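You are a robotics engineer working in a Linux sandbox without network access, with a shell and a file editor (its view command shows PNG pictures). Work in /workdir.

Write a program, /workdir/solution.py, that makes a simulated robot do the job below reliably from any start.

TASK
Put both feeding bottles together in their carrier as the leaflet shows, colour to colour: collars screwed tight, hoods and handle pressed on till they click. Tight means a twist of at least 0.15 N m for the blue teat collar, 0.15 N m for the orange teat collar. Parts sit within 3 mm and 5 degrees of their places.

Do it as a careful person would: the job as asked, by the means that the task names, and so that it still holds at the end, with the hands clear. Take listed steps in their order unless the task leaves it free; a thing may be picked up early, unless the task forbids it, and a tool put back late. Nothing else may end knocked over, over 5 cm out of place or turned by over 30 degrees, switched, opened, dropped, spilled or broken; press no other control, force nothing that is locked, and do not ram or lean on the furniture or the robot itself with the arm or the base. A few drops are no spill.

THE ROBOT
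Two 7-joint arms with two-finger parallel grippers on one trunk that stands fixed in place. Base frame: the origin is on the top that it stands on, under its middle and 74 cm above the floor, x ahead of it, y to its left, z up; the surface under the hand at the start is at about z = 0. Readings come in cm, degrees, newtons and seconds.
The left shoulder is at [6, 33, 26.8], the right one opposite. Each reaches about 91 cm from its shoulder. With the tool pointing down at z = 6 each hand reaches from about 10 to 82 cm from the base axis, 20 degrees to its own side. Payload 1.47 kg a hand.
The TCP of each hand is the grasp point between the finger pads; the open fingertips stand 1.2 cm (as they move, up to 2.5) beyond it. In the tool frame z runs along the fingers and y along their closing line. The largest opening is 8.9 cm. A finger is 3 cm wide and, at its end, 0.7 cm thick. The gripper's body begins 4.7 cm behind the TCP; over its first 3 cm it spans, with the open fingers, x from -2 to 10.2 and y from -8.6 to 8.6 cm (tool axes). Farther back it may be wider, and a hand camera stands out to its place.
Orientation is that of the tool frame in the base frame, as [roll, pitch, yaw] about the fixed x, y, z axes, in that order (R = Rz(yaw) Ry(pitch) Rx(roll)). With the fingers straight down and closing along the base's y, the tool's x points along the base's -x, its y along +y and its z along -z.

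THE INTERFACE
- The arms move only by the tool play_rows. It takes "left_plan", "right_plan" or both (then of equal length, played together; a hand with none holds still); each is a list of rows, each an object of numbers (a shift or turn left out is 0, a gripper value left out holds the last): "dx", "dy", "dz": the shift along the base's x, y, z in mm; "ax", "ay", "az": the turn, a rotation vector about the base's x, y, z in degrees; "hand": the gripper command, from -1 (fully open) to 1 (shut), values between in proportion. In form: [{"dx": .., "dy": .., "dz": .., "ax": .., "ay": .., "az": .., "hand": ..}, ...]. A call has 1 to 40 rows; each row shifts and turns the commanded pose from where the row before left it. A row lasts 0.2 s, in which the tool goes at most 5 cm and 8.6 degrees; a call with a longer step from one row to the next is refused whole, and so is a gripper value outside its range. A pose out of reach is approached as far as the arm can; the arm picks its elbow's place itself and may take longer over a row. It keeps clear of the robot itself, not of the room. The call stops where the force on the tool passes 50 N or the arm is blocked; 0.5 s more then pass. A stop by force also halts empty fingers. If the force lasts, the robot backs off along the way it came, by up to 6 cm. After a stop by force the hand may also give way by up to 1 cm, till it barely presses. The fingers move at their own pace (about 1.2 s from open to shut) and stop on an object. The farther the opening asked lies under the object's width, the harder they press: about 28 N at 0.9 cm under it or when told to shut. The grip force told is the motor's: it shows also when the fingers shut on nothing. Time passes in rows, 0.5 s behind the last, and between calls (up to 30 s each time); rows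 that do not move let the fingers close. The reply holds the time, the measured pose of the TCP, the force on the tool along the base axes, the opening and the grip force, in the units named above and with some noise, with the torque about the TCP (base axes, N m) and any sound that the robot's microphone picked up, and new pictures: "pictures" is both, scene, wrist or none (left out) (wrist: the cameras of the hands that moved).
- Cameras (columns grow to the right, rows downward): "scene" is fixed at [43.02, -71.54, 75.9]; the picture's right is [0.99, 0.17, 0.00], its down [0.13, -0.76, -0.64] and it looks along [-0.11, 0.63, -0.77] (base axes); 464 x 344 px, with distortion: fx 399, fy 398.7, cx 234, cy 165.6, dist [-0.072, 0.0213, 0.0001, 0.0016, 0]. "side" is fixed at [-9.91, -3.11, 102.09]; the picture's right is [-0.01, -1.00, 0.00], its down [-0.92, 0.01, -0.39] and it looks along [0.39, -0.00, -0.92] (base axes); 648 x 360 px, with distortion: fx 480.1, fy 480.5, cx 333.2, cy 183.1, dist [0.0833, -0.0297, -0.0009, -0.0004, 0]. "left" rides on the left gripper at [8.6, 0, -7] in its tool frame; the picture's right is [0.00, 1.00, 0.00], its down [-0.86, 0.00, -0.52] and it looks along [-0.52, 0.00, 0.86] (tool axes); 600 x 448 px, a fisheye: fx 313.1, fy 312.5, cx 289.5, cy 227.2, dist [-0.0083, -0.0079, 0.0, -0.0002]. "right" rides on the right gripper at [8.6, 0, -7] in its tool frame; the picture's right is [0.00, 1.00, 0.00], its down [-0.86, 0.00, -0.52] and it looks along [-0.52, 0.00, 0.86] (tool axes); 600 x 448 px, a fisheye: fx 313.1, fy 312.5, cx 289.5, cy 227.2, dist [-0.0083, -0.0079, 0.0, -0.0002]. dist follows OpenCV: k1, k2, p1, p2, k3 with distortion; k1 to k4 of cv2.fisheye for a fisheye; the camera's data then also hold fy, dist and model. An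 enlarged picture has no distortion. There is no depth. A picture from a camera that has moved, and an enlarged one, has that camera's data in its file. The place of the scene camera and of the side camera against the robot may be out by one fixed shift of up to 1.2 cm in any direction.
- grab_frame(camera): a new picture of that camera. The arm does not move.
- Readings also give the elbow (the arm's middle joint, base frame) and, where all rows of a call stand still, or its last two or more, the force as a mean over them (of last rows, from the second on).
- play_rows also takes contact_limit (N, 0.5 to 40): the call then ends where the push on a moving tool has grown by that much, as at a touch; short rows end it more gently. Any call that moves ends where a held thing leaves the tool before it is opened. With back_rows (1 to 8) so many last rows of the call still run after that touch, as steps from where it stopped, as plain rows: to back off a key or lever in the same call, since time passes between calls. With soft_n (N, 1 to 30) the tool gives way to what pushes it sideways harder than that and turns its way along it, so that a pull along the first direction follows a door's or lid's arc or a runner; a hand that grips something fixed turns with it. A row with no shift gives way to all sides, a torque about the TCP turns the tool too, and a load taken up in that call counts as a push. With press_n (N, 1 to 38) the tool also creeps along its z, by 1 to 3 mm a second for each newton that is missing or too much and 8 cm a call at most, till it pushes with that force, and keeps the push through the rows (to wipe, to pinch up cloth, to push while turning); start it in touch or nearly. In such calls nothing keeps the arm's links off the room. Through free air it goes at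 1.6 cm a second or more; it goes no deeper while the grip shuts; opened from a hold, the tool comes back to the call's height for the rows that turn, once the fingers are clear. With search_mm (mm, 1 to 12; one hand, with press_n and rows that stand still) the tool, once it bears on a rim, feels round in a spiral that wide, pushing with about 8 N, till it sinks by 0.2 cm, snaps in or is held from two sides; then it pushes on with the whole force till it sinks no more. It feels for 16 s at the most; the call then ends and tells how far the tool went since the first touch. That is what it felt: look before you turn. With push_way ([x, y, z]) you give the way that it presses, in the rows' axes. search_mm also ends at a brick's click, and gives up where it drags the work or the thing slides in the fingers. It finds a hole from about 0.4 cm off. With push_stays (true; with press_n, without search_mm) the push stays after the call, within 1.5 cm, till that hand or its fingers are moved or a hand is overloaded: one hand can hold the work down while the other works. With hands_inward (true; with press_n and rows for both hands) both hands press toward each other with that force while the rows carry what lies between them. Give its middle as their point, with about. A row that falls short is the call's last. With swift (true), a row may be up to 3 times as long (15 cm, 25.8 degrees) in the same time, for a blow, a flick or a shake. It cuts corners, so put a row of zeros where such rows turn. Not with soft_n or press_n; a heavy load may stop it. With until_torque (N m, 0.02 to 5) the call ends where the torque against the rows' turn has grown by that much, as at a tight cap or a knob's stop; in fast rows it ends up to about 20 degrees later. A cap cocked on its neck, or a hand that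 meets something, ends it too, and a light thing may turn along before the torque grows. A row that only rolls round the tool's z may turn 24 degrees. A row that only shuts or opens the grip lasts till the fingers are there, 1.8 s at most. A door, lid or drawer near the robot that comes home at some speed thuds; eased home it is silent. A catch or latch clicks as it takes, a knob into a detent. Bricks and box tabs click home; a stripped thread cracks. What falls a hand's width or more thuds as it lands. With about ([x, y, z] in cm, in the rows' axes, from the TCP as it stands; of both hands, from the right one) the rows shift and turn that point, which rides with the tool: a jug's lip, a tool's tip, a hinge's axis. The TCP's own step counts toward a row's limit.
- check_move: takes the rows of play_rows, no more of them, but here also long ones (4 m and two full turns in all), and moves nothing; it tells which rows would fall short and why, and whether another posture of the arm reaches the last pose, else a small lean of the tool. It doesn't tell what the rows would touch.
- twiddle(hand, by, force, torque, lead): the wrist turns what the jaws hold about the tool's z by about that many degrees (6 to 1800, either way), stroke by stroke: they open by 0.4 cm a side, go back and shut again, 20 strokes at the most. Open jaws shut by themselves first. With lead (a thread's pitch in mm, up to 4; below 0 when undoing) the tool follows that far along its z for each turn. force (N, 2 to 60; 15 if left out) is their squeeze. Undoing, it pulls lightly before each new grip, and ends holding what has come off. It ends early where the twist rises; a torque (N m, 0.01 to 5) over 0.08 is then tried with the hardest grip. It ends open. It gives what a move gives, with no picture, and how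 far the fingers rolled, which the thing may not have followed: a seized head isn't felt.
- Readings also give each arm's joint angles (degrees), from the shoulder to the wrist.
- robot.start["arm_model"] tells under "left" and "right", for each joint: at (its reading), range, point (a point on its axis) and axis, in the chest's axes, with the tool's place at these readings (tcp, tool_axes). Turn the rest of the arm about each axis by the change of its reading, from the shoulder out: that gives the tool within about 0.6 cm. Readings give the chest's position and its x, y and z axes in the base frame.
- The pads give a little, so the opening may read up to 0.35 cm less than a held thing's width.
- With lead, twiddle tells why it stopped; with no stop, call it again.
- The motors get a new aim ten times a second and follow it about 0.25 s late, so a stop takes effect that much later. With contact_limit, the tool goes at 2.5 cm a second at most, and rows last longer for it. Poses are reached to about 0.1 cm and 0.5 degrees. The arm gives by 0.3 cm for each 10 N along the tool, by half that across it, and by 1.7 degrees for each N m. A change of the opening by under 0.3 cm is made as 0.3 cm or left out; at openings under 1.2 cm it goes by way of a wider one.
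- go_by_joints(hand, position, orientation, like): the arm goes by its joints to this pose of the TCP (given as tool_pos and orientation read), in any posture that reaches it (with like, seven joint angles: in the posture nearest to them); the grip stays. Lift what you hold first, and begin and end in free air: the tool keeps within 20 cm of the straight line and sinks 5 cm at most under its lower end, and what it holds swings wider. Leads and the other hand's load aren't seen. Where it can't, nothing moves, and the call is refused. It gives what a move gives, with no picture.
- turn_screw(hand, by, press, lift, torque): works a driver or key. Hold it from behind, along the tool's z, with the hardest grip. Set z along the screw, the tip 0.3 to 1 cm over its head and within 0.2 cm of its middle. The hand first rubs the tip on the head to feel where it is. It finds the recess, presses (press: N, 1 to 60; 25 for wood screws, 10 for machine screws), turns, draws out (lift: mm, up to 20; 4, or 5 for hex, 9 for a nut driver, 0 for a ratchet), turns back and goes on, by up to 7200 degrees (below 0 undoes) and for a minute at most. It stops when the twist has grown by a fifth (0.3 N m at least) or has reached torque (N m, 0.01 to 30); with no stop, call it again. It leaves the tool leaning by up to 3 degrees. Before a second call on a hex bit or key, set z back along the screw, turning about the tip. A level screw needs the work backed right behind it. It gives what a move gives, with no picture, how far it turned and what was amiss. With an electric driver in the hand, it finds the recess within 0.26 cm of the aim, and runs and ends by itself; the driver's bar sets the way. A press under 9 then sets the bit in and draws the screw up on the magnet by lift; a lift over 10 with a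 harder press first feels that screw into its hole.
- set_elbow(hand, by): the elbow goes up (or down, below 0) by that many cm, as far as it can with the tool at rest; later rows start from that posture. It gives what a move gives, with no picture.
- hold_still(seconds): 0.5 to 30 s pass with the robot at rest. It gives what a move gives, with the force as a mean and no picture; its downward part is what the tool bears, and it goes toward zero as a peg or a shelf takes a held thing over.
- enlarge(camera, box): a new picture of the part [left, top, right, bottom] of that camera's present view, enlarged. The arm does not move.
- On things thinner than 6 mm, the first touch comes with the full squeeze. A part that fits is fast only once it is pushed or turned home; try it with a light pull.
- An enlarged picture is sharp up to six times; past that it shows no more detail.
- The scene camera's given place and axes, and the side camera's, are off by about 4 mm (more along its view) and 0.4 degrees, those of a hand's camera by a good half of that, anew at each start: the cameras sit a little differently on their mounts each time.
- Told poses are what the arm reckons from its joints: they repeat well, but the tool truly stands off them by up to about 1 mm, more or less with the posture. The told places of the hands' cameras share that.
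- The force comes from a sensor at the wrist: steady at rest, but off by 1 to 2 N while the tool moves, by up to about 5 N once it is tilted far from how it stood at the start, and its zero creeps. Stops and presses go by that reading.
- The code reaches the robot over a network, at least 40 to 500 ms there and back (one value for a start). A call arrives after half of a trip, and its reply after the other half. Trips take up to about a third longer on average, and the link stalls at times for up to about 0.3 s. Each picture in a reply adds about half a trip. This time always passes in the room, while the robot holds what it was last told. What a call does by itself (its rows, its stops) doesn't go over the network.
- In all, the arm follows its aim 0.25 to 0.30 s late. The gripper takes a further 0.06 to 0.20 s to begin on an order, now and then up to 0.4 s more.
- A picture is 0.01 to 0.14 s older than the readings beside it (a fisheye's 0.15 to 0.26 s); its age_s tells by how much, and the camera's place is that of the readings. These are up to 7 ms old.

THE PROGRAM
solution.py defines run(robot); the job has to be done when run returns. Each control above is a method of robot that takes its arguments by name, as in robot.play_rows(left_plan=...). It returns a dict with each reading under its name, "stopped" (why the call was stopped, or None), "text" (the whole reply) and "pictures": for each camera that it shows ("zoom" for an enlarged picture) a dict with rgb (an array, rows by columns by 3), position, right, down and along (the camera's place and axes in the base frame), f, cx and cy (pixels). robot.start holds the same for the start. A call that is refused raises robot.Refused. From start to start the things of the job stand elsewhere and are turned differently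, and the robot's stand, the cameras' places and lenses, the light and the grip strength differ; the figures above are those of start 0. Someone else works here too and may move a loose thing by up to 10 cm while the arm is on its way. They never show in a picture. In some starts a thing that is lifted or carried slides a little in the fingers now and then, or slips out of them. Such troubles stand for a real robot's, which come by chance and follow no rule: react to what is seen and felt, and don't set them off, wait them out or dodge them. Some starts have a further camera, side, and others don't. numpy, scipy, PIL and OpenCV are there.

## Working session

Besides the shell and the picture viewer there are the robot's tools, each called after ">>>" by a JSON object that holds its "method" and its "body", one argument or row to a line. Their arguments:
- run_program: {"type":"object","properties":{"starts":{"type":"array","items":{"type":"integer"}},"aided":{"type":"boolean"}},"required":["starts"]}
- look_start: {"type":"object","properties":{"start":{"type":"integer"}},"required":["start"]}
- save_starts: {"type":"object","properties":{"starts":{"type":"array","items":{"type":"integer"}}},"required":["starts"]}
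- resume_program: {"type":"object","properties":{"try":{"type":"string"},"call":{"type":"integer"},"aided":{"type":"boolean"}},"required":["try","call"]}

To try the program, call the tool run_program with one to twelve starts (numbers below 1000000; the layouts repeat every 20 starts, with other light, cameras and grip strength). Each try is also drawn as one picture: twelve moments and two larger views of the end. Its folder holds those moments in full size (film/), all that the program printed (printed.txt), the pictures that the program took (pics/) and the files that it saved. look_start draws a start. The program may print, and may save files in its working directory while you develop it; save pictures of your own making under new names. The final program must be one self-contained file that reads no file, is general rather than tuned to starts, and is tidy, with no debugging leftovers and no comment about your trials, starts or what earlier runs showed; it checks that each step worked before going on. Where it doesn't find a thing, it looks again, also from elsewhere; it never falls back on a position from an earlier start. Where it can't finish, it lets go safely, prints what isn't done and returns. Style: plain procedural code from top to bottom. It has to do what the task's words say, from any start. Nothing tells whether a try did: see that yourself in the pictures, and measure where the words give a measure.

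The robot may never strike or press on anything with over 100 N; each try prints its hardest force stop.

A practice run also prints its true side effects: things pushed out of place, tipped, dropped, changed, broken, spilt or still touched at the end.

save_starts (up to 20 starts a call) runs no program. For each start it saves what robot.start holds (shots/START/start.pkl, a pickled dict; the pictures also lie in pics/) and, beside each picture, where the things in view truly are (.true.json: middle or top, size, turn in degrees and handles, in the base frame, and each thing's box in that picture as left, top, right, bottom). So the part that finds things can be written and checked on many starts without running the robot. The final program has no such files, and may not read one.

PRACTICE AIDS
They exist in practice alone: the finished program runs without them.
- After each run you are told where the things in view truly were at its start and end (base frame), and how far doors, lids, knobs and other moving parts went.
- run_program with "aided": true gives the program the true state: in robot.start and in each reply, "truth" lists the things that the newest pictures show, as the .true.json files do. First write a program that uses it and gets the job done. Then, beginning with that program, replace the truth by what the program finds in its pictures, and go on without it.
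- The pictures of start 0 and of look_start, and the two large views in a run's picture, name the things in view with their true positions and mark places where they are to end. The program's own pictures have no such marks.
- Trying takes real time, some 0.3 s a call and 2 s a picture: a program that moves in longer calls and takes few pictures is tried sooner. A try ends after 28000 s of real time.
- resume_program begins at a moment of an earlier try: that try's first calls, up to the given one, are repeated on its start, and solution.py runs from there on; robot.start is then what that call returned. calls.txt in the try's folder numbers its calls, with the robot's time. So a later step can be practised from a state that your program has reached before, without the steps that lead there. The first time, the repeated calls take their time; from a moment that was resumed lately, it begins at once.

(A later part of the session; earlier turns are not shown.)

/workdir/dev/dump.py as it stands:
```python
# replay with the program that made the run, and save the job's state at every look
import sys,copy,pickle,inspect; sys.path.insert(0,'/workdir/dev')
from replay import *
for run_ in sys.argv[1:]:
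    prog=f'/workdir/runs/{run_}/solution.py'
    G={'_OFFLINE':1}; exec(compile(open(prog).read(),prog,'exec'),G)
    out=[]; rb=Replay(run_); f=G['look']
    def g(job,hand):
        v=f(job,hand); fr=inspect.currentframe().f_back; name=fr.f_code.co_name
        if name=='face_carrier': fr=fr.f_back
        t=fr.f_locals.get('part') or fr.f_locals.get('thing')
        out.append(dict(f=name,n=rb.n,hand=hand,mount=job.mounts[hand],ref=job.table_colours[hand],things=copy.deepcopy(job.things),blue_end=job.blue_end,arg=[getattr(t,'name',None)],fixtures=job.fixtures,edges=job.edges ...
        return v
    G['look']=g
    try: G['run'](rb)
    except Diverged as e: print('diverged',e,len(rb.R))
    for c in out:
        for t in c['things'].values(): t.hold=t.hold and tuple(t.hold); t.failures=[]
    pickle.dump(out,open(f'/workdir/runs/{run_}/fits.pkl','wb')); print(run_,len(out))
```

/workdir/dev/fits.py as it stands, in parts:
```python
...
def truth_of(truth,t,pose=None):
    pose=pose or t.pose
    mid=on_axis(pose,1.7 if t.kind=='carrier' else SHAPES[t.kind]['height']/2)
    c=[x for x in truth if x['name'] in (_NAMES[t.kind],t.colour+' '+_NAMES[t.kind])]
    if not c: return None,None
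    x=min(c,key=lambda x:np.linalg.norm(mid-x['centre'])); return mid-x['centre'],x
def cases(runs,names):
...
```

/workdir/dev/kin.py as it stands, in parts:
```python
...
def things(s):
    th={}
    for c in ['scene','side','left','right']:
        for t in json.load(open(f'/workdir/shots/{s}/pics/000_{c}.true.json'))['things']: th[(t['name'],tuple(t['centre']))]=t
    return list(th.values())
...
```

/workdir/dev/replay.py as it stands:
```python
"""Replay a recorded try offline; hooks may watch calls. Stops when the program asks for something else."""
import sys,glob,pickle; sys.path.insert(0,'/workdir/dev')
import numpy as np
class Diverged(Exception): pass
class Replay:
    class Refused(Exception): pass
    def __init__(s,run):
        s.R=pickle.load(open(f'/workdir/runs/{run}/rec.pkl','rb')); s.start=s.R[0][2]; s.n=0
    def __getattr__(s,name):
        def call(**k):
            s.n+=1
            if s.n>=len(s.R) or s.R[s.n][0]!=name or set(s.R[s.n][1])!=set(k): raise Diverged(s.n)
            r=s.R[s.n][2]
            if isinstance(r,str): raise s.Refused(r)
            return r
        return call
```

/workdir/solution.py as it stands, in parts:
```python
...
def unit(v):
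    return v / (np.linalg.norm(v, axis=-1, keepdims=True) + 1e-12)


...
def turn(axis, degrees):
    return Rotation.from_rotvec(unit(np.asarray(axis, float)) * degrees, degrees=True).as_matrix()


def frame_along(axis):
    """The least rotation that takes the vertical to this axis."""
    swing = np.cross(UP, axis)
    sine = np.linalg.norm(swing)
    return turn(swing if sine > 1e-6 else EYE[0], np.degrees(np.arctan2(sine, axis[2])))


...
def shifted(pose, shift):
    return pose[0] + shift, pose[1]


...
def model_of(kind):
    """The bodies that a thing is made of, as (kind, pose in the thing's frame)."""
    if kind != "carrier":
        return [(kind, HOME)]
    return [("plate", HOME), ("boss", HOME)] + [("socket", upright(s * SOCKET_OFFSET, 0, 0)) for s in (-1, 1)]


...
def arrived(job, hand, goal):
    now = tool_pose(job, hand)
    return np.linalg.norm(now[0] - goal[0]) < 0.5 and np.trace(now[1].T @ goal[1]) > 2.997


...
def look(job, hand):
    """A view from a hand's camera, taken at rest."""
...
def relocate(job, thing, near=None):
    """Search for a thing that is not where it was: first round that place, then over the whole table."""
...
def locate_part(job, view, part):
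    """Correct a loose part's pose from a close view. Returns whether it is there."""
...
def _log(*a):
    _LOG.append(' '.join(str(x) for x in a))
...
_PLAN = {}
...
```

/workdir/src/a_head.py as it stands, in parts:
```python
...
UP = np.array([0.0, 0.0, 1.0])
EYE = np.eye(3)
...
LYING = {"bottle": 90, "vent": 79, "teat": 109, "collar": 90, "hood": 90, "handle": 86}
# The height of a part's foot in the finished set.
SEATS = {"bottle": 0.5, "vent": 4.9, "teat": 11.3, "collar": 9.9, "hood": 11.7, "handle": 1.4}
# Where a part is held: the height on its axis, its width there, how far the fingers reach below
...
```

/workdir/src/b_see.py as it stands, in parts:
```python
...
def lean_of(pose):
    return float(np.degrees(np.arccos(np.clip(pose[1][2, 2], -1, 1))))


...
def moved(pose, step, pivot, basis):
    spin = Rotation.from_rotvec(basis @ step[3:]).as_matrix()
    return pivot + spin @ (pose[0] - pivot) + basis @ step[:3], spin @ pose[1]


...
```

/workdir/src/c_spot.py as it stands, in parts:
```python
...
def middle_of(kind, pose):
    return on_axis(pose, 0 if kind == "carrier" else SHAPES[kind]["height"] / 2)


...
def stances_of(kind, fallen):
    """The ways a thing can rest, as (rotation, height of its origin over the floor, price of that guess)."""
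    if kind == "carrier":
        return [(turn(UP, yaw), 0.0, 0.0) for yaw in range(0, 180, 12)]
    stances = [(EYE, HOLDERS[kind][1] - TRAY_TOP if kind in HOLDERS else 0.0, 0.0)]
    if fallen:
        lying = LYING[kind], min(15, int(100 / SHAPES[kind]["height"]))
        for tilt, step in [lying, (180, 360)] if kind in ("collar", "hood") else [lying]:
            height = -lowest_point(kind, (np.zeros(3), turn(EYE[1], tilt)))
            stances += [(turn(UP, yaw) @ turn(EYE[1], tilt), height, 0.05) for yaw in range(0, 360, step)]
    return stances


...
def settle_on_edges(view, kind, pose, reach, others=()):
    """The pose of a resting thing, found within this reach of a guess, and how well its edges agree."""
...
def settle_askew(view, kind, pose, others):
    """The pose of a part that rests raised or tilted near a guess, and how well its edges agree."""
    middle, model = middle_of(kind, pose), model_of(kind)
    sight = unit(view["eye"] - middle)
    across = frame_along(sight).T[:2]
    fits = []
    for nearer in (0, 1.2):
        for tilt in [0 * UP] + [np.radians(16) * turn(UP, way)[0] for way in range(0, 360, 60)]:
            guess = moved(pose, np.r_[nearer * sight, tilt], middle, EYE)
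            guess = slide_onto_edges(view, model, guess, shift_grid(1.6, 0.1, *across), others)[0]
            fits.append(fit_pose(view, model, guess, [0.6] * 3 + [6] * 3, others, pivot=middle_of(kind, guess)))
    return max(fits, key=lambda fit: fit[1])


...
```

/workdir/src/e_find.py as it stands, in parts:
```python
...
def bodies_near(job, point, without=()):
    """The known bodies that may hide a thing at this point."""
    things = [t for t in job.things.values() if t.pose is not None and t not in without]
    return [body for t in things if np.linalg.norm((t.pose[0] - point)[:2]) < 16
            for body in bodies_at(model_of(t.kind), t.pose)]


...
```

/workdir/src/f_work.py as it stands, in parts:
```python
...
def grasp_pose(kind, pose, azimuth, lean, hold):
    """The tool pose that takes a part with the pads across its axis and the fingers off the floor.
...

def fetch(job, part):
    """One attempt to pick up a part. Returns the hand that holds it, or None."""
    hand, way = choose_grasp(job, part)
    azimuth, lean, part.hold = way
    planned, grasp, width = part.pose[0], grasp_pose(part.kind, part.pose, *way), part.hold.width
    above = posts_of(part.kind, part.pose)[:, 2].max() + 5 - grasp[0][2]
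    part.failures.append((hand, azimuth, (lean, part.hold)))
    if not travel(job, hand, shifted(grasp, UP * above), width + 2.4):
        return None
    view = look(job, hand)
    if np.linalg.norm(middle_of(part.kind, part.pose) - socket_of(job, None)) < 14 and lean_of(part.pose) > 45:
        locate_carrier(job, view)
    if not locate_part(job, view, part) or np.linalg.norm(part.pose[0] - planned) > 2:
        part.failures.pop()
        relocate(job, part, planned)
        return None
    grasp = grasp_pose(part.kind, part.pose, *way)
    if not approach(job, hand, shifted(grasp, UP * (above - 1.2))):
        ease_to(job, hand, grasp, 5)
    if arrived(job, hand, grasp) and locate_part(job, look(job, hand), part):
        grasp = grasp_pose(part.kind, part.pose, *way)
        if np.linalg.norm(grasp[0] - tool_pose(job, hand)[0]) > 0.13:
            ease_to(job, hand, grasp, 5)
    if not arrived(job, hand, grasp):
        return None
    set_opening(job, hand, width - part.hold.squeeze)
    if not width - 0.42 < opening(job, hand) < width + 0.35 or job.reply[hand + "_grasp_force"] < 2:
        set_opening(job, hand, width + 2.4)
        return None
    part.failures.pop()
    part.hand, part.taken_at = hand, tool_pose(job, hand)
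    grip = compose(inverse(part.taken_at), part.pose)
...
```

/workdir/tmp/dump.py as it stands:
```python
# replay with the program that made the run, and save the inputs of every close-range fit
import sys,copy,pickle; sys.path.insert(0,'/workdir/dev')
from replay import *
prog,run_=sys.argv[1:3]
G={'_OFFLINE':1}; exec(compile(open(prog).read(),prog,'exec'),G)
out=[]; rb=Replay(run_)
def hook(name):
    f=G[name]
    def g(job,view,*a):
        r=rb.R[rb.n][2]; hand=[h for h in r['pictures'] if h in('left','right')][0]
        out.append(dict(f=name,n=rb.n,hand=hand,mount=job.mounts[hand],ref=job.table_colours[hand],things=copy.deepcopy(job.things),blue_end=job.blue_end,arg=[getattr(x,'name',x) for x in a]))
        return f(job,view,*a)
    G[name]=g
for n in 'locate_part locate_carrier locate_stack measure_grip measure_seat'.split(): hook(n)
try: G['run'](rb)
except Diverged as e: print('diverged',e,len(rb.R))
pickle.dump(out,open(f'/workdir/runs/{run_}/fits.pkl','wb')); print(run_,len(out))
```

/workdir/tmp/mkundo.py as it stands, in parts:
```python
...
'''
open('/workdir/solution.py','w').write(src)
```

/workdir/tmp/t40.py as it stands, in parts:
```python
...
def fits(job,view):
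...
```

```bash
cd /workdir && export OMP_NUM_THREADS=1 && (python3 dev/dump.py 032_start71 032_start64 032_start67 032_start70 032_start72 & python3 dev/dump.py 032_start75 032_start77 032_start74 032_start73 032_start76; wait); grep -h "DROP . \(blue\|orange\) \(collar\|hood\)" runs/*/log.txt -H | cut -c1-170
```

```text
Stopped: the orange collar could not be put in its place. Not done: orange collar, blue hood, orange hood, handle.
032_start71 85
032_start64 85
032_start67 83
032_start70 87
032_start72 87
032_start75 79
032_start77 88
Stopped: the handle is nowhere to be seen. Not done: handle.
032_start74 89
032_start73 97
032_start76 79
runs/022_start40/log.txt:DROP B orange hood [ 25. -29.  24.] [('orange bottle hood', [25.1, -42.8, 2.6], 91)]
runs/022_start41/log.txt:DROP E blue collar [36.  7. 20.] [('blue teat collar', [35.5, 7.5, 11.7], 0)]
runs/022_start41/log.txt:DROP E orange collar [29. -2. 20.] [('orange teat collar', [29.2, -1.5, 11.7], 0)]
runs/022_start41/log.txt:DROP E blue hood [36.  7. 21.] [('blue bottle hood', [36.0, 7.2, 14.2], 0)]
runs/022_start41/log.txt:DROP E orange hood [30. -2. 21.] [('orange bottle hood', [29.4, -1.8, 14.2], 0)]
runs/022_start42/log.txt:DROP C blue hood [32. 21. 25.] [('blue bottle hood', [34.1, 34.6, 2.7], 180)]
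runs/022_start43/log.txt:DROP C blue collar [ 34. -15.  24.] [('blue teat collar', [33.7, -14.3, 1.6], 180)]
runs/022_start44/log.txt:DROP C orange collar [28. 12. 25.] [('orange teat collar', [28.8, 17.1, 1.2], 180)]
runs/022_start46/log.txt:DROP D orange collar [37.  0. 21.] [('orange teat collar', [37.2, 0.6, 11.7], 0)]
runs/022_start46/log.txt:DROP E blue hood [28.  6. 21.] [('blue bottle hood', [28.5, 5.2, 14.2], 16)]
runs/022_start47/log.txt:DROP C blue collar [ 27. -22.  27.] [('blue teat collar', [23.5, -26.5, 1.6], 0)]
runs/022_start47/log.txt:DROP D orange collar [28. -5. 21.] [('orange teat collar', [27.5, -4.5, 11.7], 0)]
runs/022_start47/log.txt:DROP B blue hood [23. 49. 25.] [('blue bottle hood', [22.9, 37.3, 2.6], 91)]
runs/022_start47/log.txt:DROP E orange hood [28. -5. 21.] [('orange bottle hood', [27.4, -4.8, 14.2], 0)]
runs/022_start48/log.txt:DROP E blue collar [27. 15. 20.] [('blue teat collar', [27.6, 14.5, 3.1], 51)]
runs/022_start53/log.txt:DROP C orange collar [23. 11. 24.] [('orange teat collar', [21.8, 11.3, 1.2], 0)]
runs/022_start53/log.txt:DROP D blue hood [29.  4. 22.] [('blue bottle hood', [28.8, 4.1, 14.2], 0)]
runs/022_start55/log.txt:DROP C blue collar [ 34. -30.  24.] [('blue teat collar', [31.2, -39.1, 1.6], 0)]
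runs/022_start55/log.txt:DROP C orange collar [28. -8. 24.] [('orange teat collar', [26.2, -3.8, 1.7], 164)]
runs/023_start42/log.txt:DROP C blue hood [32. 21. 25.] [('blue bottle hood', [34.7, 33.4, 2.7], 180)]
runs/023_start43/log.txt:DROP C blue collar [ 34. -15.  24.] [('blue teat collar', [32.7, -14.7, 1.6], 180)]
runs/023_start45/log.txt:DROP C orange collar [43.  3. 28.] [('orange teat collar', [41.1, 2.4, 1.2], 180)]
runs/023_start45/log.txt:DROP B orange hood [ 27. -28.  24.] [('orange bottle hood', [26.1, -12.3, 2.2], 91)]
runs/023_start49/log.txt:DROP B orange collar [20. 28. 23.] [('orange teat collar', [20.0, 26.1, 1.6], 0)]
runs/023_start49/log.txt:DROP C blue hood [29. 28. 24.] [('blue bottle hood', [26.2, 45.1, 2.6], 91)]
runs/023_start49/log.txt:DROP E orange hood [33.  2. 21.] [('orange bottle hood', [33.0, 2.1, 14.2], 0)]
runs/023_start55/log.txt:DROP C blue collar [ 35. -30.  24.] [('blue teat collar', [31.5, -39.1, 1.6], 0)]
runs/023_start55/log.txt:DROP C orange collar [28. -8. 24.] [('orange teat collar', [26.7, -3.2, 1.5], 170)]
runs/024_start42/log.txt:DROP C blue hood [32. 21. 25.] [('blue bottle hood', [33.9, 34.6, 2.7], 180)]
runs/024_start42/log.txt:DROP C orange hood [ 34. -17.  27.] [('orange bottle hood', [36.9, -32.3, 2.6], 91)]
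runs/024_start43/log.txt:DROP C blue collar [ 32. -12.  29.] [('blue teat collar', [28.2, -18.9, 1.6], 0)]
runs/024_start44/log.txt:DROP C orange collar [28. 12. 26.] [('orange teat collar', [27.0, 14.6, 1.2], 180)]
runs/024_start44/log.txt:DROP C blue hood [28. 32. 24.] [('blue bottle hood', [35.8, 35.9, 2.7], 180)]
runs/024_start48/log.txt:DROP E blue collar [28. 15. 20.] [('blue teat collar', [27.6, 15.0, 11.7], 0)]
runs/024_start48/log.txt:DROP E blue hood [28. 15. 20.] [('blue bottle hood', [28.4, 14.7, 14.2], 0)]
runs/025_start46/log.txt:DROP E orange collar [38.  0. 20.] [('orange teat collar', [37.2, 0.3, 11.7], 0)]
runs/025_start50/log.txt:DROP C blue hood [34. 21. 24.] [('blue bottle hood', [40.9, 38.7, 2.6], 91)]
runs/025_start50/log.txt:DROP C orange hood [ 31. -16.  26.] [('orange bottle hood', [35.5, -23.3, 2.7], 180)]
runs/025_start52/log.txt:DROP C blue collar [ 34. -21.  30.] [('blue teat collar', [27.1, -27.1, 1.6], 0)]
runs/025_start52/log.txt:DROP D blue hood [30. 21. 22.] [('blue bottle hood', [29.0, 19.6, 14.4], 21)]
runs/025_start52/log.txt:DROP A orange hood [ 27. -16.   6.] [('orange bottle hood', [26.7, -16.0, 2.7], 0)]
runs/025_start55/log.txt:DROP E blue collar [18. -5. 20.] [('blue teat collar', [17.6, -4.9, 11.7], 0)]
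runs/025_start56/log.txt:DROP C blue collar [ 40. -17.  24.] [('blue teat collar', [34.0, -17.3, 1.2], 180)]
runs/025_start56/log.txt:DROP C orange collar [29. 12. 24.] [('orange teat collar', [28.7, 16.0, 1.6], 0)]
runs/025_start56/log.txt:DROP E blue hood [36. -4. 21.] [('blue bottle hood', [35.6, -4.2, 14.2], 0)]
runs/031_start61/log.txt:DROP C orange hood [29. -4. 25.] [('orange bottle hood', [32.2, -7.3, 2.2], 91)]
runs/031_start62/log.txt:DROP B orange hood [ 29. -22.  24.] [('orange bottle hood', [29.0, -21.0, 2.7], 0)]
runs/031_start64/log.txt:DROP D blue collar [21. 10. 21.] [('blue teat collar', [21.4, 10.1, 11.7], 0)]
runs/031_start64/log.txt:DROP D orange hood [28.  1. 22.] [('orange bottle hood', [27.4, -0.3, 14.3], 16)]
runs/031_start65/log.txt:DROP B blue collar [ 25. -42.  24.] [('blue teat collar', [25.3, -40.7, 1.6], 0)]
runs/031_start65/log.txt:DROP C blue hood [40. 19. 25.] [('blue bottle hood', [38.2, 27.6, 2.7], 0)]
runs/031_start65/log.txt:DROP B orange hood [ 29. -34.  24.] [('orange bottle hood', [28.4, -26.2, 2.7], 180)]
runs/031_start66/log.txt:DROP E blue hood [27.  5. 21.] [('blue bottle hood', [26.6, 5.0, 14.2], 0)]
runs/031_start66/log.txt:DROP C orange hood [ 31. -10.  27.] [('orange bottle hood', [28.6, -26.4, 2.6], 91)]
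runs/031_start68/log.txt:DROP C blue collar [ 37. -20.  26.] [('blue teat collar', [34.5, -24.0, 1.6], 0)]
runs/031_start69/log.txt:DROP E orange collar [34.  3. 20.] [('orange teat collar', [33.4, 3.4, 11.7], 0)]
runs/031_start69/log.txt:DROP D blue hood [25. 11. 22.] [('blue bottle hood', [24.2, 11.3, 14.3], 15)]
runs/032_start64/log.txt:DROP D blue hood [22. 11. 22.] [('blue bottle hood', [21.6, 11.9, 14.2], 19)]
runs/032_start67/log.txt:DROP D blue collar [29.  7. 21.] [('blue teat collar', [28.2, 6.8, 11.7], 0)]
runs/032_start70/log.txt:DROP D blue hood [27.  2. 22.] [('blue bottle hood', [26.5, -0.1, 14.2], 18)]
runs/032_start71/log.txt:DROP C orange collar [34. -7. 22.] [('orange teat collar', [46.8, 18.4, 1.4], 173)]
runs/032_start72/log.txt:DROP D orange hood [41. 19. 21.] [('orange bottle hood', [40.8, 19.1, 14.2], 0)]
runs/032_start74/log.txt:DROP D blue collar [41. -0. 21.] [('blue teat collar', [41.3, -0.3, 11.7], 0)]
runs/032_start75/log.txt:DROP D orange hood [28. -9. 22.] [('orange bottle hood', [28.2, -10.4, 14.3], 13)]
runs/032_start77/log.txt:DROP D orange hood [32. -6. 22.] [('orange bottle hood', [32.2, -5.4, 14.2], 17)]
```

```bash
cd /workdir && export OMP_NUM_THREADS=1 && cat > /tmp/t72.py <<'E'
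import sys; sys.path.insert(0,'/workdir/dev')
from fits import *
import multiprocessing as mp
def one(run):
    out=[]
    try:
      for c,job,v in cases([run],('fetch',)):
        part=job.things.get(c['arg'][0])
        if part is None or part.kind not in('collar','hood') or part.grip is not None or part.pose is None: continue
        others=bodies_near(job,part.pose[0],[part])
        pose,s=settle_on_edges(v,part.kind,part.pose,1.3,others)
        if s>=0.65: out.append(None); continue
        a=settle_askew(v,part.kind,part.pose,others)
        over=moved(part.pose,np.r_[0,0,0,np.pi,0,0],middle_of(part.kind,part.pose),part.pose[1])
        b=settle_askew(v,part.kind,over,others)
        tr=''
        if v['truth']:
            e,x=truth_of(v['truth'],part)
            if x: tr=f"true tilt {x.get('tilt')} err_a {truth_of(v['truth'],part,a[0])[0]} err_b {truth_of(v['truth'],part,b[0])[0]}"
        out.append(f"{run} #{c['n']} {part.name} l{lean_of(part.pose):.0f} plain {s:.2f} askew {a[1]:.2f} l{lean_of(a[0]):.0f} over {b[1]:.2f} l{lean_of(b[0]):.0f} {tr}")
    except Exception as e: out.append(f'{run} {e!r}')
    return out
runs=[f.split('/')[-2] for f in sorted(glob.glob('/workdir/runs/*/fits.pkl'))]
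with mp.Pool(2) as p:
    n=0
    for o in p.imap(one,runs):
        n+=len(o)
        for x in o:
            if x: print(x,flush=True)
print(n)
E
timeout 560 python3 /tmp/t72.py
```

```text
021_start18 #208 orange collar l0 plain 0.14 askew 0.28 l20 over 0.28 l161 true tilt 0 err_a [-8.87 -4.8   0.56] err_b [-8.51 -4.4   0.67]
021_start19 #275 blue hood l0 plain 0.12 askew 0.17 l11 over 0.19 l159 true tilt 0 err_a [-2.05 10.8  -0.14] err_b [-1.8  10.65 -0.36]
022_start40 #323 orange hood l90 plain 0.56 askew 0.86 l94 over 0.63 l76 true tilt 91 err_a [-0.09  0.17 -0.76] err_b [-0.05 -0.47 -0.91]
022_start46 #197 blue collar l0 plain 0.59 askew 0.77 l1 over 0.36 l170 true tilt 0 err_a [-0.02 -0.   -0.07] err_b [-0.01 -0.03 -0.5 ]
022_start47 #188 blue collar l0 plain 0.52 askew 0.77 l1 over 0.48 l166 true tilt 0 err_a [ 0.08 -0.14 -0.08] err_b [-0.51  0.4   1.21]
022_start47 #206 blue collar l0 plain 0.50 askew 0.79 l0 over 0.65 l164 true tilt 0 err_a [ 0.13 -0.06 -0.08] err_b [ 0.16 -0.04  0.56]
022_start48 #302 blue collar l90 plain 0.22 askew 0.35 l103 over 0.47 l81 true tilt 51 err_a [-7.57 -8.06  0.35] err_b [-8.13 -8.1   0.5 ]
022_start48 #308 blue collar l90 plain 0.24 askew 0.47 l108 over 0.39 l74 true tilt 51 err_a [-8.08 -8.57  0.98] err_b [-7.73 -8.27  0.99]
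022_start48 #314 blue collar l90 plain 0.32 askew 0.44 l111 over 0.40 l73 true tilt 51 err_a [-8.05 -8.52  1.02] err_b [-7.87 -8.38  0.65]
022_start48 #320 blue collar l90 plain 0.22 askew 0.44 l108 over 0.37 l78 true tilt 51 err_a [-8.12 -8.53  1.  ] err_b [-8.08 -8.57  0.2 ]
022_start48 #326 blue collar l90 plain 0.35 askew 0.46 l107 over 0.36 l104 true tilt 51 err_a [-8.11 -8.55  1.  ] err_b [-8.95 -9.27 -1.12]
022_start48 #332 blue collar l90 plain 0.21 askew 0.44 l108 over 0.36 l76 true tilt 51 err_a [-8.06 -8.5   1.05] err_b [-7.8  -8.26  0.96]
022_start48 #338 blue collar l90 plain 0.23 askew 0.46 l106 over 0.38 l78 true tilt 51 err_a [-8.15 -8.55  0.95] err_b [-8.15 -8.77 -0.28]
022_start48 #344 blue collar l90 plain 0.23 askew 0.43 l108 over 0.35 l78 true tilt 51 err_a [-8.14 -8.54  0.95] err_b [-8.12 -8.72 -0.16]
022_start48 #350 blue collar l90 plain 0.26 askew 0.43 l110 over 0.40 l82 true tilt 51 err_a [-8.03 -8.54  1.05] err_b [-8.34 -8.76 -0.31]
022_start55 #234 blue collar l0 plain 0.15 askew 0.57 l16 over 0.51 l164 true tilt 0 err_a [ 0.56 -1.21  2.34] err_b [ 0.44 -1.26  2.31]
022_start55 #322 orange collar l90 plain 0.33 askew 0.42 l100 over 0.44 l76 true tilt 164 err_a [-0.99 -0.24  1.76] err_b [ 1.04 -0.96  0.04]
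022_start55 #328 orange collar l90 plain 0.34 askew 0.41 l92 over 0.44 l69 true tilt 164 err_a [ 3.91 -5.6   3.13] err_b [ 3.68 -5.53  3.04]
023_start42 #354 blue hood l180 plain 0.65 askew 0.96 l179 over 0.72 l15 true tilt 180 err_a [ 0.   -0.13 -0.05] err_b [-0.05 -0.21  0.38]
023_start43 #192 blue collar l180 plain 0.52 askew 0.79 l179 over 0.56 l1 true tilt 180 err_a [-0.08  0.1  -0.15] err_b [-0.33  0.12  0.23]
023_start43 #195 blue collar l179 plain 0.36 askew 0.93 l180 over 0.73 l0 true tilt 180 err_a [ 0.04  0.07 -0.  ] err_b [0.03 0.07 0.59]
023_start45 #265 orange collar l180 plain 0.46 askew 0.79 l179 over 0.54 l0 true tilt 180 err_a [-0.04 -0.06 -0.19] err_b [-0.04 -0.07  0.37]
023_start45 #268 orange collar l179 plain 0.35 askew 0.91 l180 over 0.70 l0 true tilt 180 err_a [ 0.05 -0.11 -0.04] err_b [ 0.06 -0.11  0.55]
023_start45 #287 orange collar l90 plain 0.56 askew 0.82 l88 over 0.61 l105 true tilt 90 err_a [ 0.03 -0.02 -0.09] err_b [-0.19  0.06 -0.34]
023_start55 #226 blue collar l0 plain 0.25 askew 0.41 l2 over 0.40 l177 true tilt 0 err_a [0.68 0.11 1.26] err_b [0.58 0.51 1.16]
024_start42 #343 blue hood l180 plain 0.56 askew 0.76 l180 over 0.56 l3 true tilt 180 err_a [-0.04 -0.07 -0.05] err_b [-0.58  0.05  0.22]
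024_start42 #346 blue hood l180 plain 0.50 askew 0.54 l179 over 0.35 l15 true tilt 180 err_a [-0.07 -0.02 -0.05] err_b [-0.15 -1.65 -0.06]
024_start44 #282 orange collar l180 plain 0.59 askew 0.86 l179 over 0.68 l8 true tilt 180 err_a [ 0.09  0.04 -0.18] err_b [0.06 0.07 0.36]
024_start44 #296 orange collar l89 plain 0.63 askew 0.79 l91 over 0.61 l98 true tilt 90 err_a [-0.11  0.12 -0.23] err_b [ 0.05 -0.26 -0.1 ]
024_start44 #306 orange collar l91 plain 0.52 askew 0.98 l89 over 0.62 l91 true tilt 90 err_a [-0.06  0.01 -0.06] err_b [ 0.14 -0.54 -0.06]
024_start44 #423 blue hood l90 plain 0.49 askew 0.98 l90 over 0.64 l66 true tilt 91 err_a [-0.03  0.2  -0.08] err_b [ 0.55 -0.28  0.07]
027_start103 #282 blue hood l0 plain 0.10 askew 0.26 l19 over 0.27 l158 
027_start104 #143 blue collar l0 plain 0.57 askew 0.69 l0 over 0.39 l164 
027_start104 #272 blue hood l0 plain 0.14 askew 0.21 l26 over 0.23 l162 
027_start104 #309 orange hood l0 plain 0.58 askew 0.81 l0 over 0.50 l162 
028_start118 #138 blue collar l0 plain 0.08 askew 0.20 l26 over 0.20 l154 
029_start126 #149 blue collar l0 plain 0.60 askew 0.74 l0 over 0.39 l163 
031_start61 #252 orange collar l0 plain 0.13 askew 0.30 l22 over 0.29 l159 true tilt 0 err_a [-6.21  0.07  1.81] err_b [-7.49 -0.88  0.9 ]
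031_start64 #323 orange hood l14 plain 0.55 askew 0.79 l14 over 0.56 l158 true tilt 16 err_a [-0.21 -0.19 -0.15] err_b [ 0.    0.13 -0.87]
031_start65 #358 orange hood l0 plain 0.16 askew 0.24 l21 over 0.27 l176 true tilt 0 err_a [-1.44  4.97  0.33] err_b [0.13 4.93 0.85]
031_start65 #395 orange hood l90 plain 0.59 askew 0.93 l100 over 0.65 l65 true tilt 91 err_a [-0.02 -0.09 -0.62] err_b [-0.22  0.49 -0.76]
031_start65 #398 orange hood l100 plain 0.46 askew 0.86 l90 over 0.80 l78 true tilt 91 err_a [-0.03 -0.1  -0.07] err_b [-0.22  0.58 -0.44]
031_start67 #328 blue hood l0 plain 0.11 askew 0.18 l0 over 0.18 l158 true tilt 0 err_a [-6.94  3.33  0.82] err_b [-7.63  3.04 -0.14]
032_start64 #325 blue hood l21 plain 0.64 askew 0.86 l28 over 0.61 l168 true tilt 19 err_a [-0.31 -0.    0.02] err_b [-0.22 -0.11 -0.23]
032_start67 #309 blue hood l0 plain 0.16 askew 0.22 l14 over 0.23 l159 true tilt 0 err_a [2.56 6.87 0.15] err_b [3.09 5.88 0.27]
032_start70 #227 orange collar l0 plain 0.09 askew 0.17 l17 over 0.18 l155 true tilt 0 err_a [-8.64 -1.71  0.75] err_b [-8.75 -1.96  0.71]
032_start70 #325 blue hood l14 plain 0.60 askew 0.89 l14 over 0.58 l172 true tilt 18 err_a [-0.25 -0.04 -0.11] err_b [ 0.13  0.71 -0.1 ]
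032_start70 #329 blue hood l14 plain 0.53 askew 0.94 l18 over 0.69 l160 true tilt 18 err_a [-0.11  0.2  -0.12] err_b [-0.    0.55 -1.1 ]
032_start70 #332 blue hood l18 plain 0.52 askew 0.87 l17 over 0.61 l154 true tilt 18 err_a [-0.04  0.11  0.05] err_b [ 0.08  0.28 -0.58]
032_start71 #230 orange collar l0 plain 0.35 askew 0.61 l16 over 0.95 l173 true tilt 173 err_a [ 0.22 -0.13  0.67] err_b [ 0.15 -0.07 -0.09]
032_start71 #236 orange collar l0 plain 0.40 askew 0.69 l8 over 0.86 l174 true tilt 173 err_a [ 0.2  -0.09  0.58] err_b [ 0.15 -0.05 -0.07]
032_start71 #239 orange collar l0 plain 0.37 askew 0.50 l5 over 0.90 l174 true tilt 173 err_a [ 0.09 -0.11  0.84] err_b [ 0.17 -0.05 -0.07]
032_start71 #285 orange collar l26 plain 0.54 askew 0.66 l3 over 0.84 l177 true tilt 176 err_a [ 0.21 -0.05  0.4 ] err_b [ 0.17 -0.02 -0.12]
032_start71 #291 orange collar l26 plain 0.44 askew 0.57 l15 over 0.87 l176 true tilt 176 err_a [ 0.29 -0.04  0.61] err_b [ 0.15 -0.01 -0.15]
032_start71 #294 orange collar l26 plain 0.36 askew 0.52 l14 over 0.89 l176 true tilt 176 err_a [ 0.24 -0.03  0.64] err_b [ 0.14  0.01 -0.11]
032_start71 #339 orange collar l35 plain 0.42 askew 0.51 l35 over 0.53 l166 true tilt 163 err_a [ 0.06 -0.09  1.55] err_b [-0.06 -0.15  1.37]
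032_start71 #342 orange collar l35 plain 0.25 askew 0.38 l19 over 0.39 l156 true tilt 163 err_a [-0.68 -0.55  2.28] err_b [-0.71 -1.26  2.88]
032_start71 #347 orange collar l35 plain 0.42 askew 0.56 l28 over 0.50 l151 true tilt 163 err_a [-0.02 -0.06  1.28] err_b [-0.49 -0.13  1.42]
032_start71 #350 orange collar l35 plain 0.28 askew 0.51 l49 over 0.38 l146 true tilt 163 err_a [-0.16 -1.13  3.65] err_b [-0.97 -0.11  1.93]
032_start71 #355 orange collar l35 plain 0.38 askew 0.45 l21 over 0.55 l159 true tilt 163 err_a [-0.51 -0.11  2.08] err_b [-0.76 -0.1   1.56]
032_start71 #360 orange collar l0 plain 0.32 askew 0.65 l16 over 0.89 l164 true tilt 163 err_a [ 0.24 -0.05  0.45] err_b [ 0.07 -0.06 -0.15]
032_start71 #366 orange collar l0 plain 0.30 askew 0.68 l16 over 0.87 l164 true tilt 163 err_a [ 0.24 -0.08  0.46] err_b [ 0.06 -0.09 -0.11]
032_start71 #372 orange collar l0 plain 0.37 askew 0.68 l16 over 0.86 l164 true tilt 163 err_a [ 0.24 -0.05  0.48] err_b [ 0.08 -0.06 -0.13]
032_start71 #378 orange collar l90 plain 0.38 askew 0.48 l73 over 0.42 l91 true tilt 163 err_a [0.69 0.22 1.77] err_b [-0.05  0.05  0.75]
032_start73 #414 orange hood l0 plain 0.14 askew 0.17 l11 over 0.21 l160 true tilt 0 err_a [3.2  6.53 0.8 ] err_b [ 2.54  5.92 -0.2 ]
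032_start74 #157 blue collar l0 plain 0.08 askew 0.17 l17 over 0.17 l164 true tilt 0 err_a [-3.98  0.85  1.36] err_b [-3.88  1.19  1.62]
032_start75 #303 orange hood l0 plain 0.56 askew 0.78 l1 over 0.54 l159 true tilt 0 err_a [-0.16 -0.07 -0.05] err_b [ 0.11 -0.   -0.66]
032_start75 #323 orange hood l8 plain 0.51 askew 0.69 l16 over 0.60 l169 true tilt 13 err_a [ 0.02 -0.19 -0.2 ] err_b [-0.04  0.15 -0.68]
032_start77 #348 orange hood l20 plain 0.51 askew 0.76 l26 over 0.67 l159 true tilt 17 err_a [-0.01 -0.1   0.06] err_b [-0.12 -0.46 -0.75]
518
```

```bash
cd /workdir && cat dev/ed.py dev/mkdrop.sh; grep -n "SEED\|RATES\|CHANCE" runs/032_start71/solution.py | head; python3 - <<'E'
import re
def sub(f,a,b):
    s=open(f).read(); assert s.count(a)==1,(f,a,s.count(a)); open(f,'w').write(s.replace(a,b))
sub('src/a_head.py','''# The height of a part's foot in the finished set.
''','''# Parts that can come to rest on their heads.
HEAD_STANDERS = ("collar", "hood")
# The height of a part's foot in the finished set.
''')
sub('src/c_spot.py','''if kind in ("collar", "hood") else [lying]:''','''if kind in HEAD_STANDERS else [lying]:''')
sub('src/c_spot.py','''    """The pose of a part that rests raised or tilted near a guess, and how well its edges agree."""
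    middle, model = middle_of(kind, pose), model_of(kind)
    sight = unit(view["eye"] - middle)
    across = frame_along(sight).T[:2]
    fits = []
    for nearer in (0, 1.2):
        for tilt in [0 * UP] + [np.radians(16) * turn(UP, way)[0] for way in range(0, 360, 60)]:
            guess = moved(pose, np.r_[nearer * sight, tilt], middle, EYE)
''','''    """The pose of a part that rests raised, tilted or turned over near a guess, and how well its edges agree."""
    middle, model = middle_of(kind, pose), model_of(kind)
    sight = unit(view["eye"] - middle)
    across = frame_along(sight).T[:2]
    ways_up = [pose, moved(pose, np.radians([0, 0, 0, 180, 0, 0]), middle, pose[1])]
    starts = [shifted(way_up, nearer * sight) for way_up in ways_up[:1 + (kind in HEAD_STANDERS)] for nearer in (0, 1.2)]
    fits = []
    for start in starts:
        for tilt in [0 * UP] + [np.radians(16) * turn(UP, way)[0] for way in range(0, 360, 60)]:
            guess = moved(start, np.r_[0 * UP, tilt], middle_of(kind, start), EYE)
''')
sub('src/f_work.py','''    if not locate_part(job, view, part) or np.linalg.norm(part.pose[0] - planned) > 2:
        part.failures.pop()
        relocate(job, part, planned)
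        return None
    grasp = grasp_pose(part.kind, part.pose, *way)
''','''    found = locate_part(job, view, part)
    if not found:
        relocate(job, part, planned)
    if not found or np.linalg.norm(part.pose[0] - planned) > 2:
        part.failures.pop()
        return None
    planned, grasp = part.pose[0], grasp_pose(part.kind, part.pose, *way)
''')
sub('src/f_work.py','''    if arrived(job, hand, grasp) and locate_part(job, look(job, hand), part):
        grasp = grasp_pose(part.kind, part.pose, *way)
''','''    if arrived(job, hand, grasp) and locate_part(job, look(job, hand), part):
        if np.linalg.norm(part.pose[0] - planned) > 2:
            return None
        grasp = grasp_pose(part.kind, part.pose, *way)
''')
E
awk 'length>120{print FILENAME": "FNR}' src/*.py; diff <(cat old/src032/*.py) <(cat src/*.py)
```

```text
A,B,C,D,E,F=['/workdir/src/'+n for n in 'a_head.py b_see.py c_spot.py d_arm.py e_find.py f_work.py'.split()]
def sub(f,a,b):
    s=open(f).read(); assert s.count(a)==1,(f,a,s.count(a)); open(f,'w').write(s.replace(a,b))
def between(f,a,b,new):
    s=open(f).read(); i=s.index(a); j=s.index(b,i) if b else len(s); open(f,'w').write(s[:i]+new+s[j:])
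#!/bin/bash
# usage: mkdrop.sh SEED "dict"
cd /workdir; (cat src/*.py dev/probe.py dev/drop.py; echo "_SEED = $1"; echo "_RATE = $2") > solution.py; python3 -c "import ast;ast.parse(open('solution.py').read())" && echo built
1614:        rng = _G['rng'] = np.random.default_rng(int(abs(job.start['left_tool_pos'][0] * 1000 + job.start['right_tool_pos'][1] * 77777)) + _SEED)
1659:_SEED = 11
src/c_spot.py: 86
49a50,51
> # Parts that can come to rest on their heads.
> HEAD_STANDERS = ("collar", "hood")
436c438
<         for tilt, step in [lying, (180, 360)] if kind in ("collar", "hood") else [lying]:
---
>         for tilt, step in [lying, (180, 360)] if kind in HEAD_STANDERS else [lying]:
485c487
<     """The pose of a part that rests raised or tilted near a guess, and how well its edges agree."""
---
>     """The pose of a part that rests raised, tilted or turned over near a guess, and how well its edges agree."""
488a491,492
>     ways_up = [pose, moved(pose, np.radians([0, 0, 0, 180, 0, 0]), middle, pose[1])]
>     starts = [shifted(way_up, nearer * sight) for way_up in ways_up[:1 + (kind in HEAD_STANDERS)] for nearer in (0, 1.2)]
490c494
<     for nearer in (0, 1.2):
---
>     for start in starts:
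492c496
<             guess = moved(pose, np.r_[nearer * sight, tilt], middle, EYE)
---
>             guess = moved(start, np.r_[0 * UP, tilt], middle_of(kind, start), EYE)
1174,1175c1178,1179
<     if not locate_part(job, view, part) or np.linalg.norm(part.pose[0] - planned) > 2:
<         part.failures.pop()
---
>     found = locate_part(job, view, part)
>     if not found:
1176a1181,1182
>     if not found or np.linalg.norm(part.pose[0] - planned) > 2:
>         part.failures.pop()
1178c1184
<     grasp = grasp_pose(part.kind, part.pose, *way)
---
>     planned, grasp = part.pose[0], grasp_pose(part.kind, part.pose, *way)
1181a1188,1189
>         if np.linalg.norm(part.pose[0] - planned) > 2:
>             return None
```

```bash
cd /workdir && python3 - <<'E'
import sys; sys.path.insert(0,'dev')
from ed import *
sub(C,'''    ways_up = [pose, moved(pose, np.radians([0, 0, 0, 180, 0, 0]), middle, pose[1])]
    starts = [shifted(way_up, nearer * sight) for way_up in ways_up[:1 + (kind in HEAD_STANDERS)] for nearer in (0, 1.2)]
    fits = []
    for start in starts:
''','''    turned_over = [moved(pose, np.radians([0, 0, 0, 180, 0, 0]), middle, pose[1])] if kind in HEAD_STANDERS else []
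    fits = []
    for start in [shifted(way_up, nearer * sight) for way_up in [pose] + turned_over for nearer in (0, 1.2)]:
''')
sub(F,'''def fetch(job, part):
''','''def far_apart(a, b):
    """Whether two poses of a part differ too much to be taken in the same way."""
    return np.linalg.norm(a[0] - b[0]) > 2 or a[1][:, 2] @ b[1][:, 2] < 0


def fetch(job, part):
''')
sub(F,"planned, grasp, width = part.pose[0], grasp_pose","planned, grasp, width = part.pose, grasp_pose")
sub(F,'''        relocate(job, part, planned)
    if not found or np.linalg.norm(part.pose[0] - planned) > 2:
''','''        relocate(job, part, planned[0])
    if not found or far_apart(part.pose, planned):
''')
sub(F,"planned, grasp = part.pose[0], grasp_pose","planned, grasp = part.pose, grasp_pose")
sub(F,"        if np.linalg.norm(part.pose[0] - planned) > 2:\n","        if far_apart(part.pose, planned):\n")
E
awk 'length>120{print FILENAME": "FNR}' src/*.py; sed -n '/^def far_apart/,/^def aim/p' src/f_work.py; tail -3 runs/032_start71/solution.py; cat dev/drop.py
```

```text
def far_apart(a, b):
    """Whether two poses of a part differ too much to be taken in the same way."""
    return np.linalg.norm(a[0] - b[0]) > 2 or a[1][:, 2] @ b[1][:, 2] < 0


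def fetch(job, part):
    """One attempt to pick up a part. Returns the hand that holds it, or None."""
    hand, way = choose_grasp(job, part)
    azimuth, lean, part.hold = way
    planned, grasp, width = part.pose, grasp_pose(part.kind, part.pose, *way), part.hold.width
    above = posts_of(part.kind, part.pose)[:, 2].max() + 5 - grasp[0][2]
    part.failures.append((hand, azimuth, (lean, part.hold)))
    if not travel(job, hand, shifted(grasp, UP * above), width + 2.4):
        return None
    view = look(job, hand)
    if np.linalg.norm(middle_of(part.kind, part.pose) - socket_of(job, None)) < 14 and lean_of(part.pose) > 45:
        locate_carrier(job, view)
    found = locate_part(job, view, part)
    if not found:
        relocate(job, part, planned[0])
    if not found or far_apart(part.pose, planned):
        part.failures.pop()
        return None
    planned, grasp = part.pose, grasp_pose(part.kind, part.pose, *way)
    if not approach(job, hand, shifted(grasp, UP * (above - 1.2))):
        ease_to(job, hand, grasp, 5)
    if arrived(job, hand, grasp) and locate_part(job, look(job, hand), part):
        if far_apart(part.pose, planned):
            return None
        grasp = grasp_pose(part.kind, part.pose, *way)
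        if np.linalg.norm(grasp[0] - tool_pose(job, hand)[0]) > 0.13:
            ease_to(job, hand, grasp, 5)
    if not arrived(job, hand, grasp):
        return None
    set_opening(job, hand, width - part.hold.squeeze)
    if not width - 0.42 < opening(job, hand) < width + 0.35 or job.reply[hand + "_grasp_force"] < 2:
        set_opening(job, hand, width + 2.4)
        return None
    part.failures.pop()
    part.hand, part.taken_at = hand, tool_pose(job, hand)
    grip = compose(inverse(part.taken_at), part.pose)
    part.grip = part.seen = shifted(grip, -EYE[1] * grip[0][1])
    if part.kind in SOFT:
        note_squeezed_look(look(job, hand), part)
    move(job, hand, shifted(part.taken_at, UP * 2), 1.0)
    return hand


def aim(job, hand, part):
            open('log.txt', 'w').write('\n'.join(_LOG) + '\n'); _pk.dump(_REC, open('rec.pkl', 'wb'))
_SEED = 11
_RATE = dict(bottle=0.15, vent=0.3, teat=0.3, collar=0.25, hood=0.35, handle=0.3)


# ======== dev: forced drops
_PLAN = {}
_ARM = []
_aim0 = aim
def aim(job, hand, part):
    if not _PLAN:
        rng = _G['rng'] = np.random.default_rng(int(abs(job.start['left_tool_pos'][0] * 1000 + job.start['right_tool_pos'][1] * 77777)) + _SEED)
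        _PLAN['-'] = 0
        for t in job.things.values():
            if t.kind != 'carrier' and rng.random() < _RATE.get(t.kind, 0): _PLAN[t.name] = rng.choice(list('ABCDE'), p=[0.02, 0.06, 0.47, 0.4, 0.05])
        _log('DROP plan', _PLAN and {k: str(v) for k, v in _PLAN.items()})
    if part.name in _PLAN: _ARM[:] = [_PLAN.pop(part.name), hand, part, job, False]
    return _aim0(job, hand, part)
class _Dropper:
    def __init__(self, robot):
        self._r = robot; self.start = robot.start; self.Refused = robot.Refused
    def __getattr__(self, name):
        f = getattr(self._r, name)
        def call(**k):
            if not _ARM: return f(**k)
            stage, hand, part, job, seen = _ARM
            if (k.get('hand') or ('left' if 'left_plan' in k else 'right')) != hand: return f(**k)
            _, width, _, squeeze = part.hold
            def drop(step=np.zeros(3)):
                _ARM.clear()
                row = dict(zip(('dx', 'dy', 'dz'), (10 * step).tolist()))
                self._r.play_rows(**{hand + '_plan': [dict(row, **grip_row(width + 1.3))] + [row] * 2 + [{}] * 3})
                r = self._r.play_rows(**{hand + '_plan': [grip_row(width - squeeze), {}]}, pictures='scene')
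                t = [(x['name'], x['centre'], x['tilt']) for x in r.get('truth') or [] if x['name'] in (_NAMES[part.kind], part.colour + ' ' + _NAMES[part.kind])]
                _log('DROP', stage, part.name, np.round(r[hand + '_tool_pos']), t)
                return dict(r, stopped='the held thing left the tool')
            if stage == 'A' or (stage == 'B' and name == 'go_by_joints'): return drop()
            if stage == 'C' and name == 'go_by_joints':
                a, b = np.array(job.reply[hand + '_joint angles']), np.array(k['like'])
                s = _G['rng'].uniform(0.4, 0.92)
                p, R = arm_chain(job, hand, np.array([a + (b - a) * s, a + (b - a) * (s + 0.07)]))[:2]
                f(hand=hand, position=p[0].tolist(), orientation=Rotation.from_matrix(R[0]).as_euler('xyz', degrees=True).tolist(), like=(a + (b - a) * s).tolist())
                return drop(p[1] - p[0])
            if stage == 'D' and seen and 'pictures' not in k: return drop()
            if stage == 'E' and 'contact_limit' in k: return drop()
            if 'pictures' in k: _ARM[4] = True
            return f(**k)
        return call
def run(robot):
    t0 = _tm.time()
    try:
        _run(_Dropper(_Spy(robot)))
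    finally:
        _log('real %.0f cpu %.0f' % (_tm.time() - t0, _tm.process_time()))
        if '_OFFLINE' not in globals():
            open('log.txt', 'w').write('\n'.join(_LOG) + '\n'); _pk.dump(_REC, open('rec.pkl', 'wb'))
```

```bash
cd /workdir && dev/mkdrop.sh 11 "dict(bottle=0.15, vent=0.3, teat=0.3, collar=0.25, hood=0.35, handle=0.3)" && sed -i 's/^_RATE = .*/_RATE = dict(bottle=0.15, vent=0.3, teat=0.3, collar=0.25, hood=0.35, handle=0.3)/' solution.py && python3 - <<'E'
s=open('/workdir/solution.py').read()
s=s.replace("        _log('DROP plan'","""        if abs(job.start['left_tool_pos'][0] - _X71) > 0.01:
            _PLAN.clear(); _PLAN['-'] = 0
            for t in job.things.values():
                if t.kind in ('collar', 'hood') and rng.random() < 0.6: _PLAN[t.name] = 'C'
        _log('DROP plan'""")
import pickle
R=pickle.load(open('/workdir/runs/032_start71/rec.pkl','rb'))
s+=f"_X71 = {R[0][2]['left_tool_pos'][0]}\n"
open('/workdir/solution.py','w').write(s)
E
tail -3 solution.py
```

```text
built
_SEED = 11
_RATE = dict(bottle=0.15, vent=0.3, teat=0.3, collar=0.25, hood=0.35, handle=0.3)
_X71 = 33.05
```

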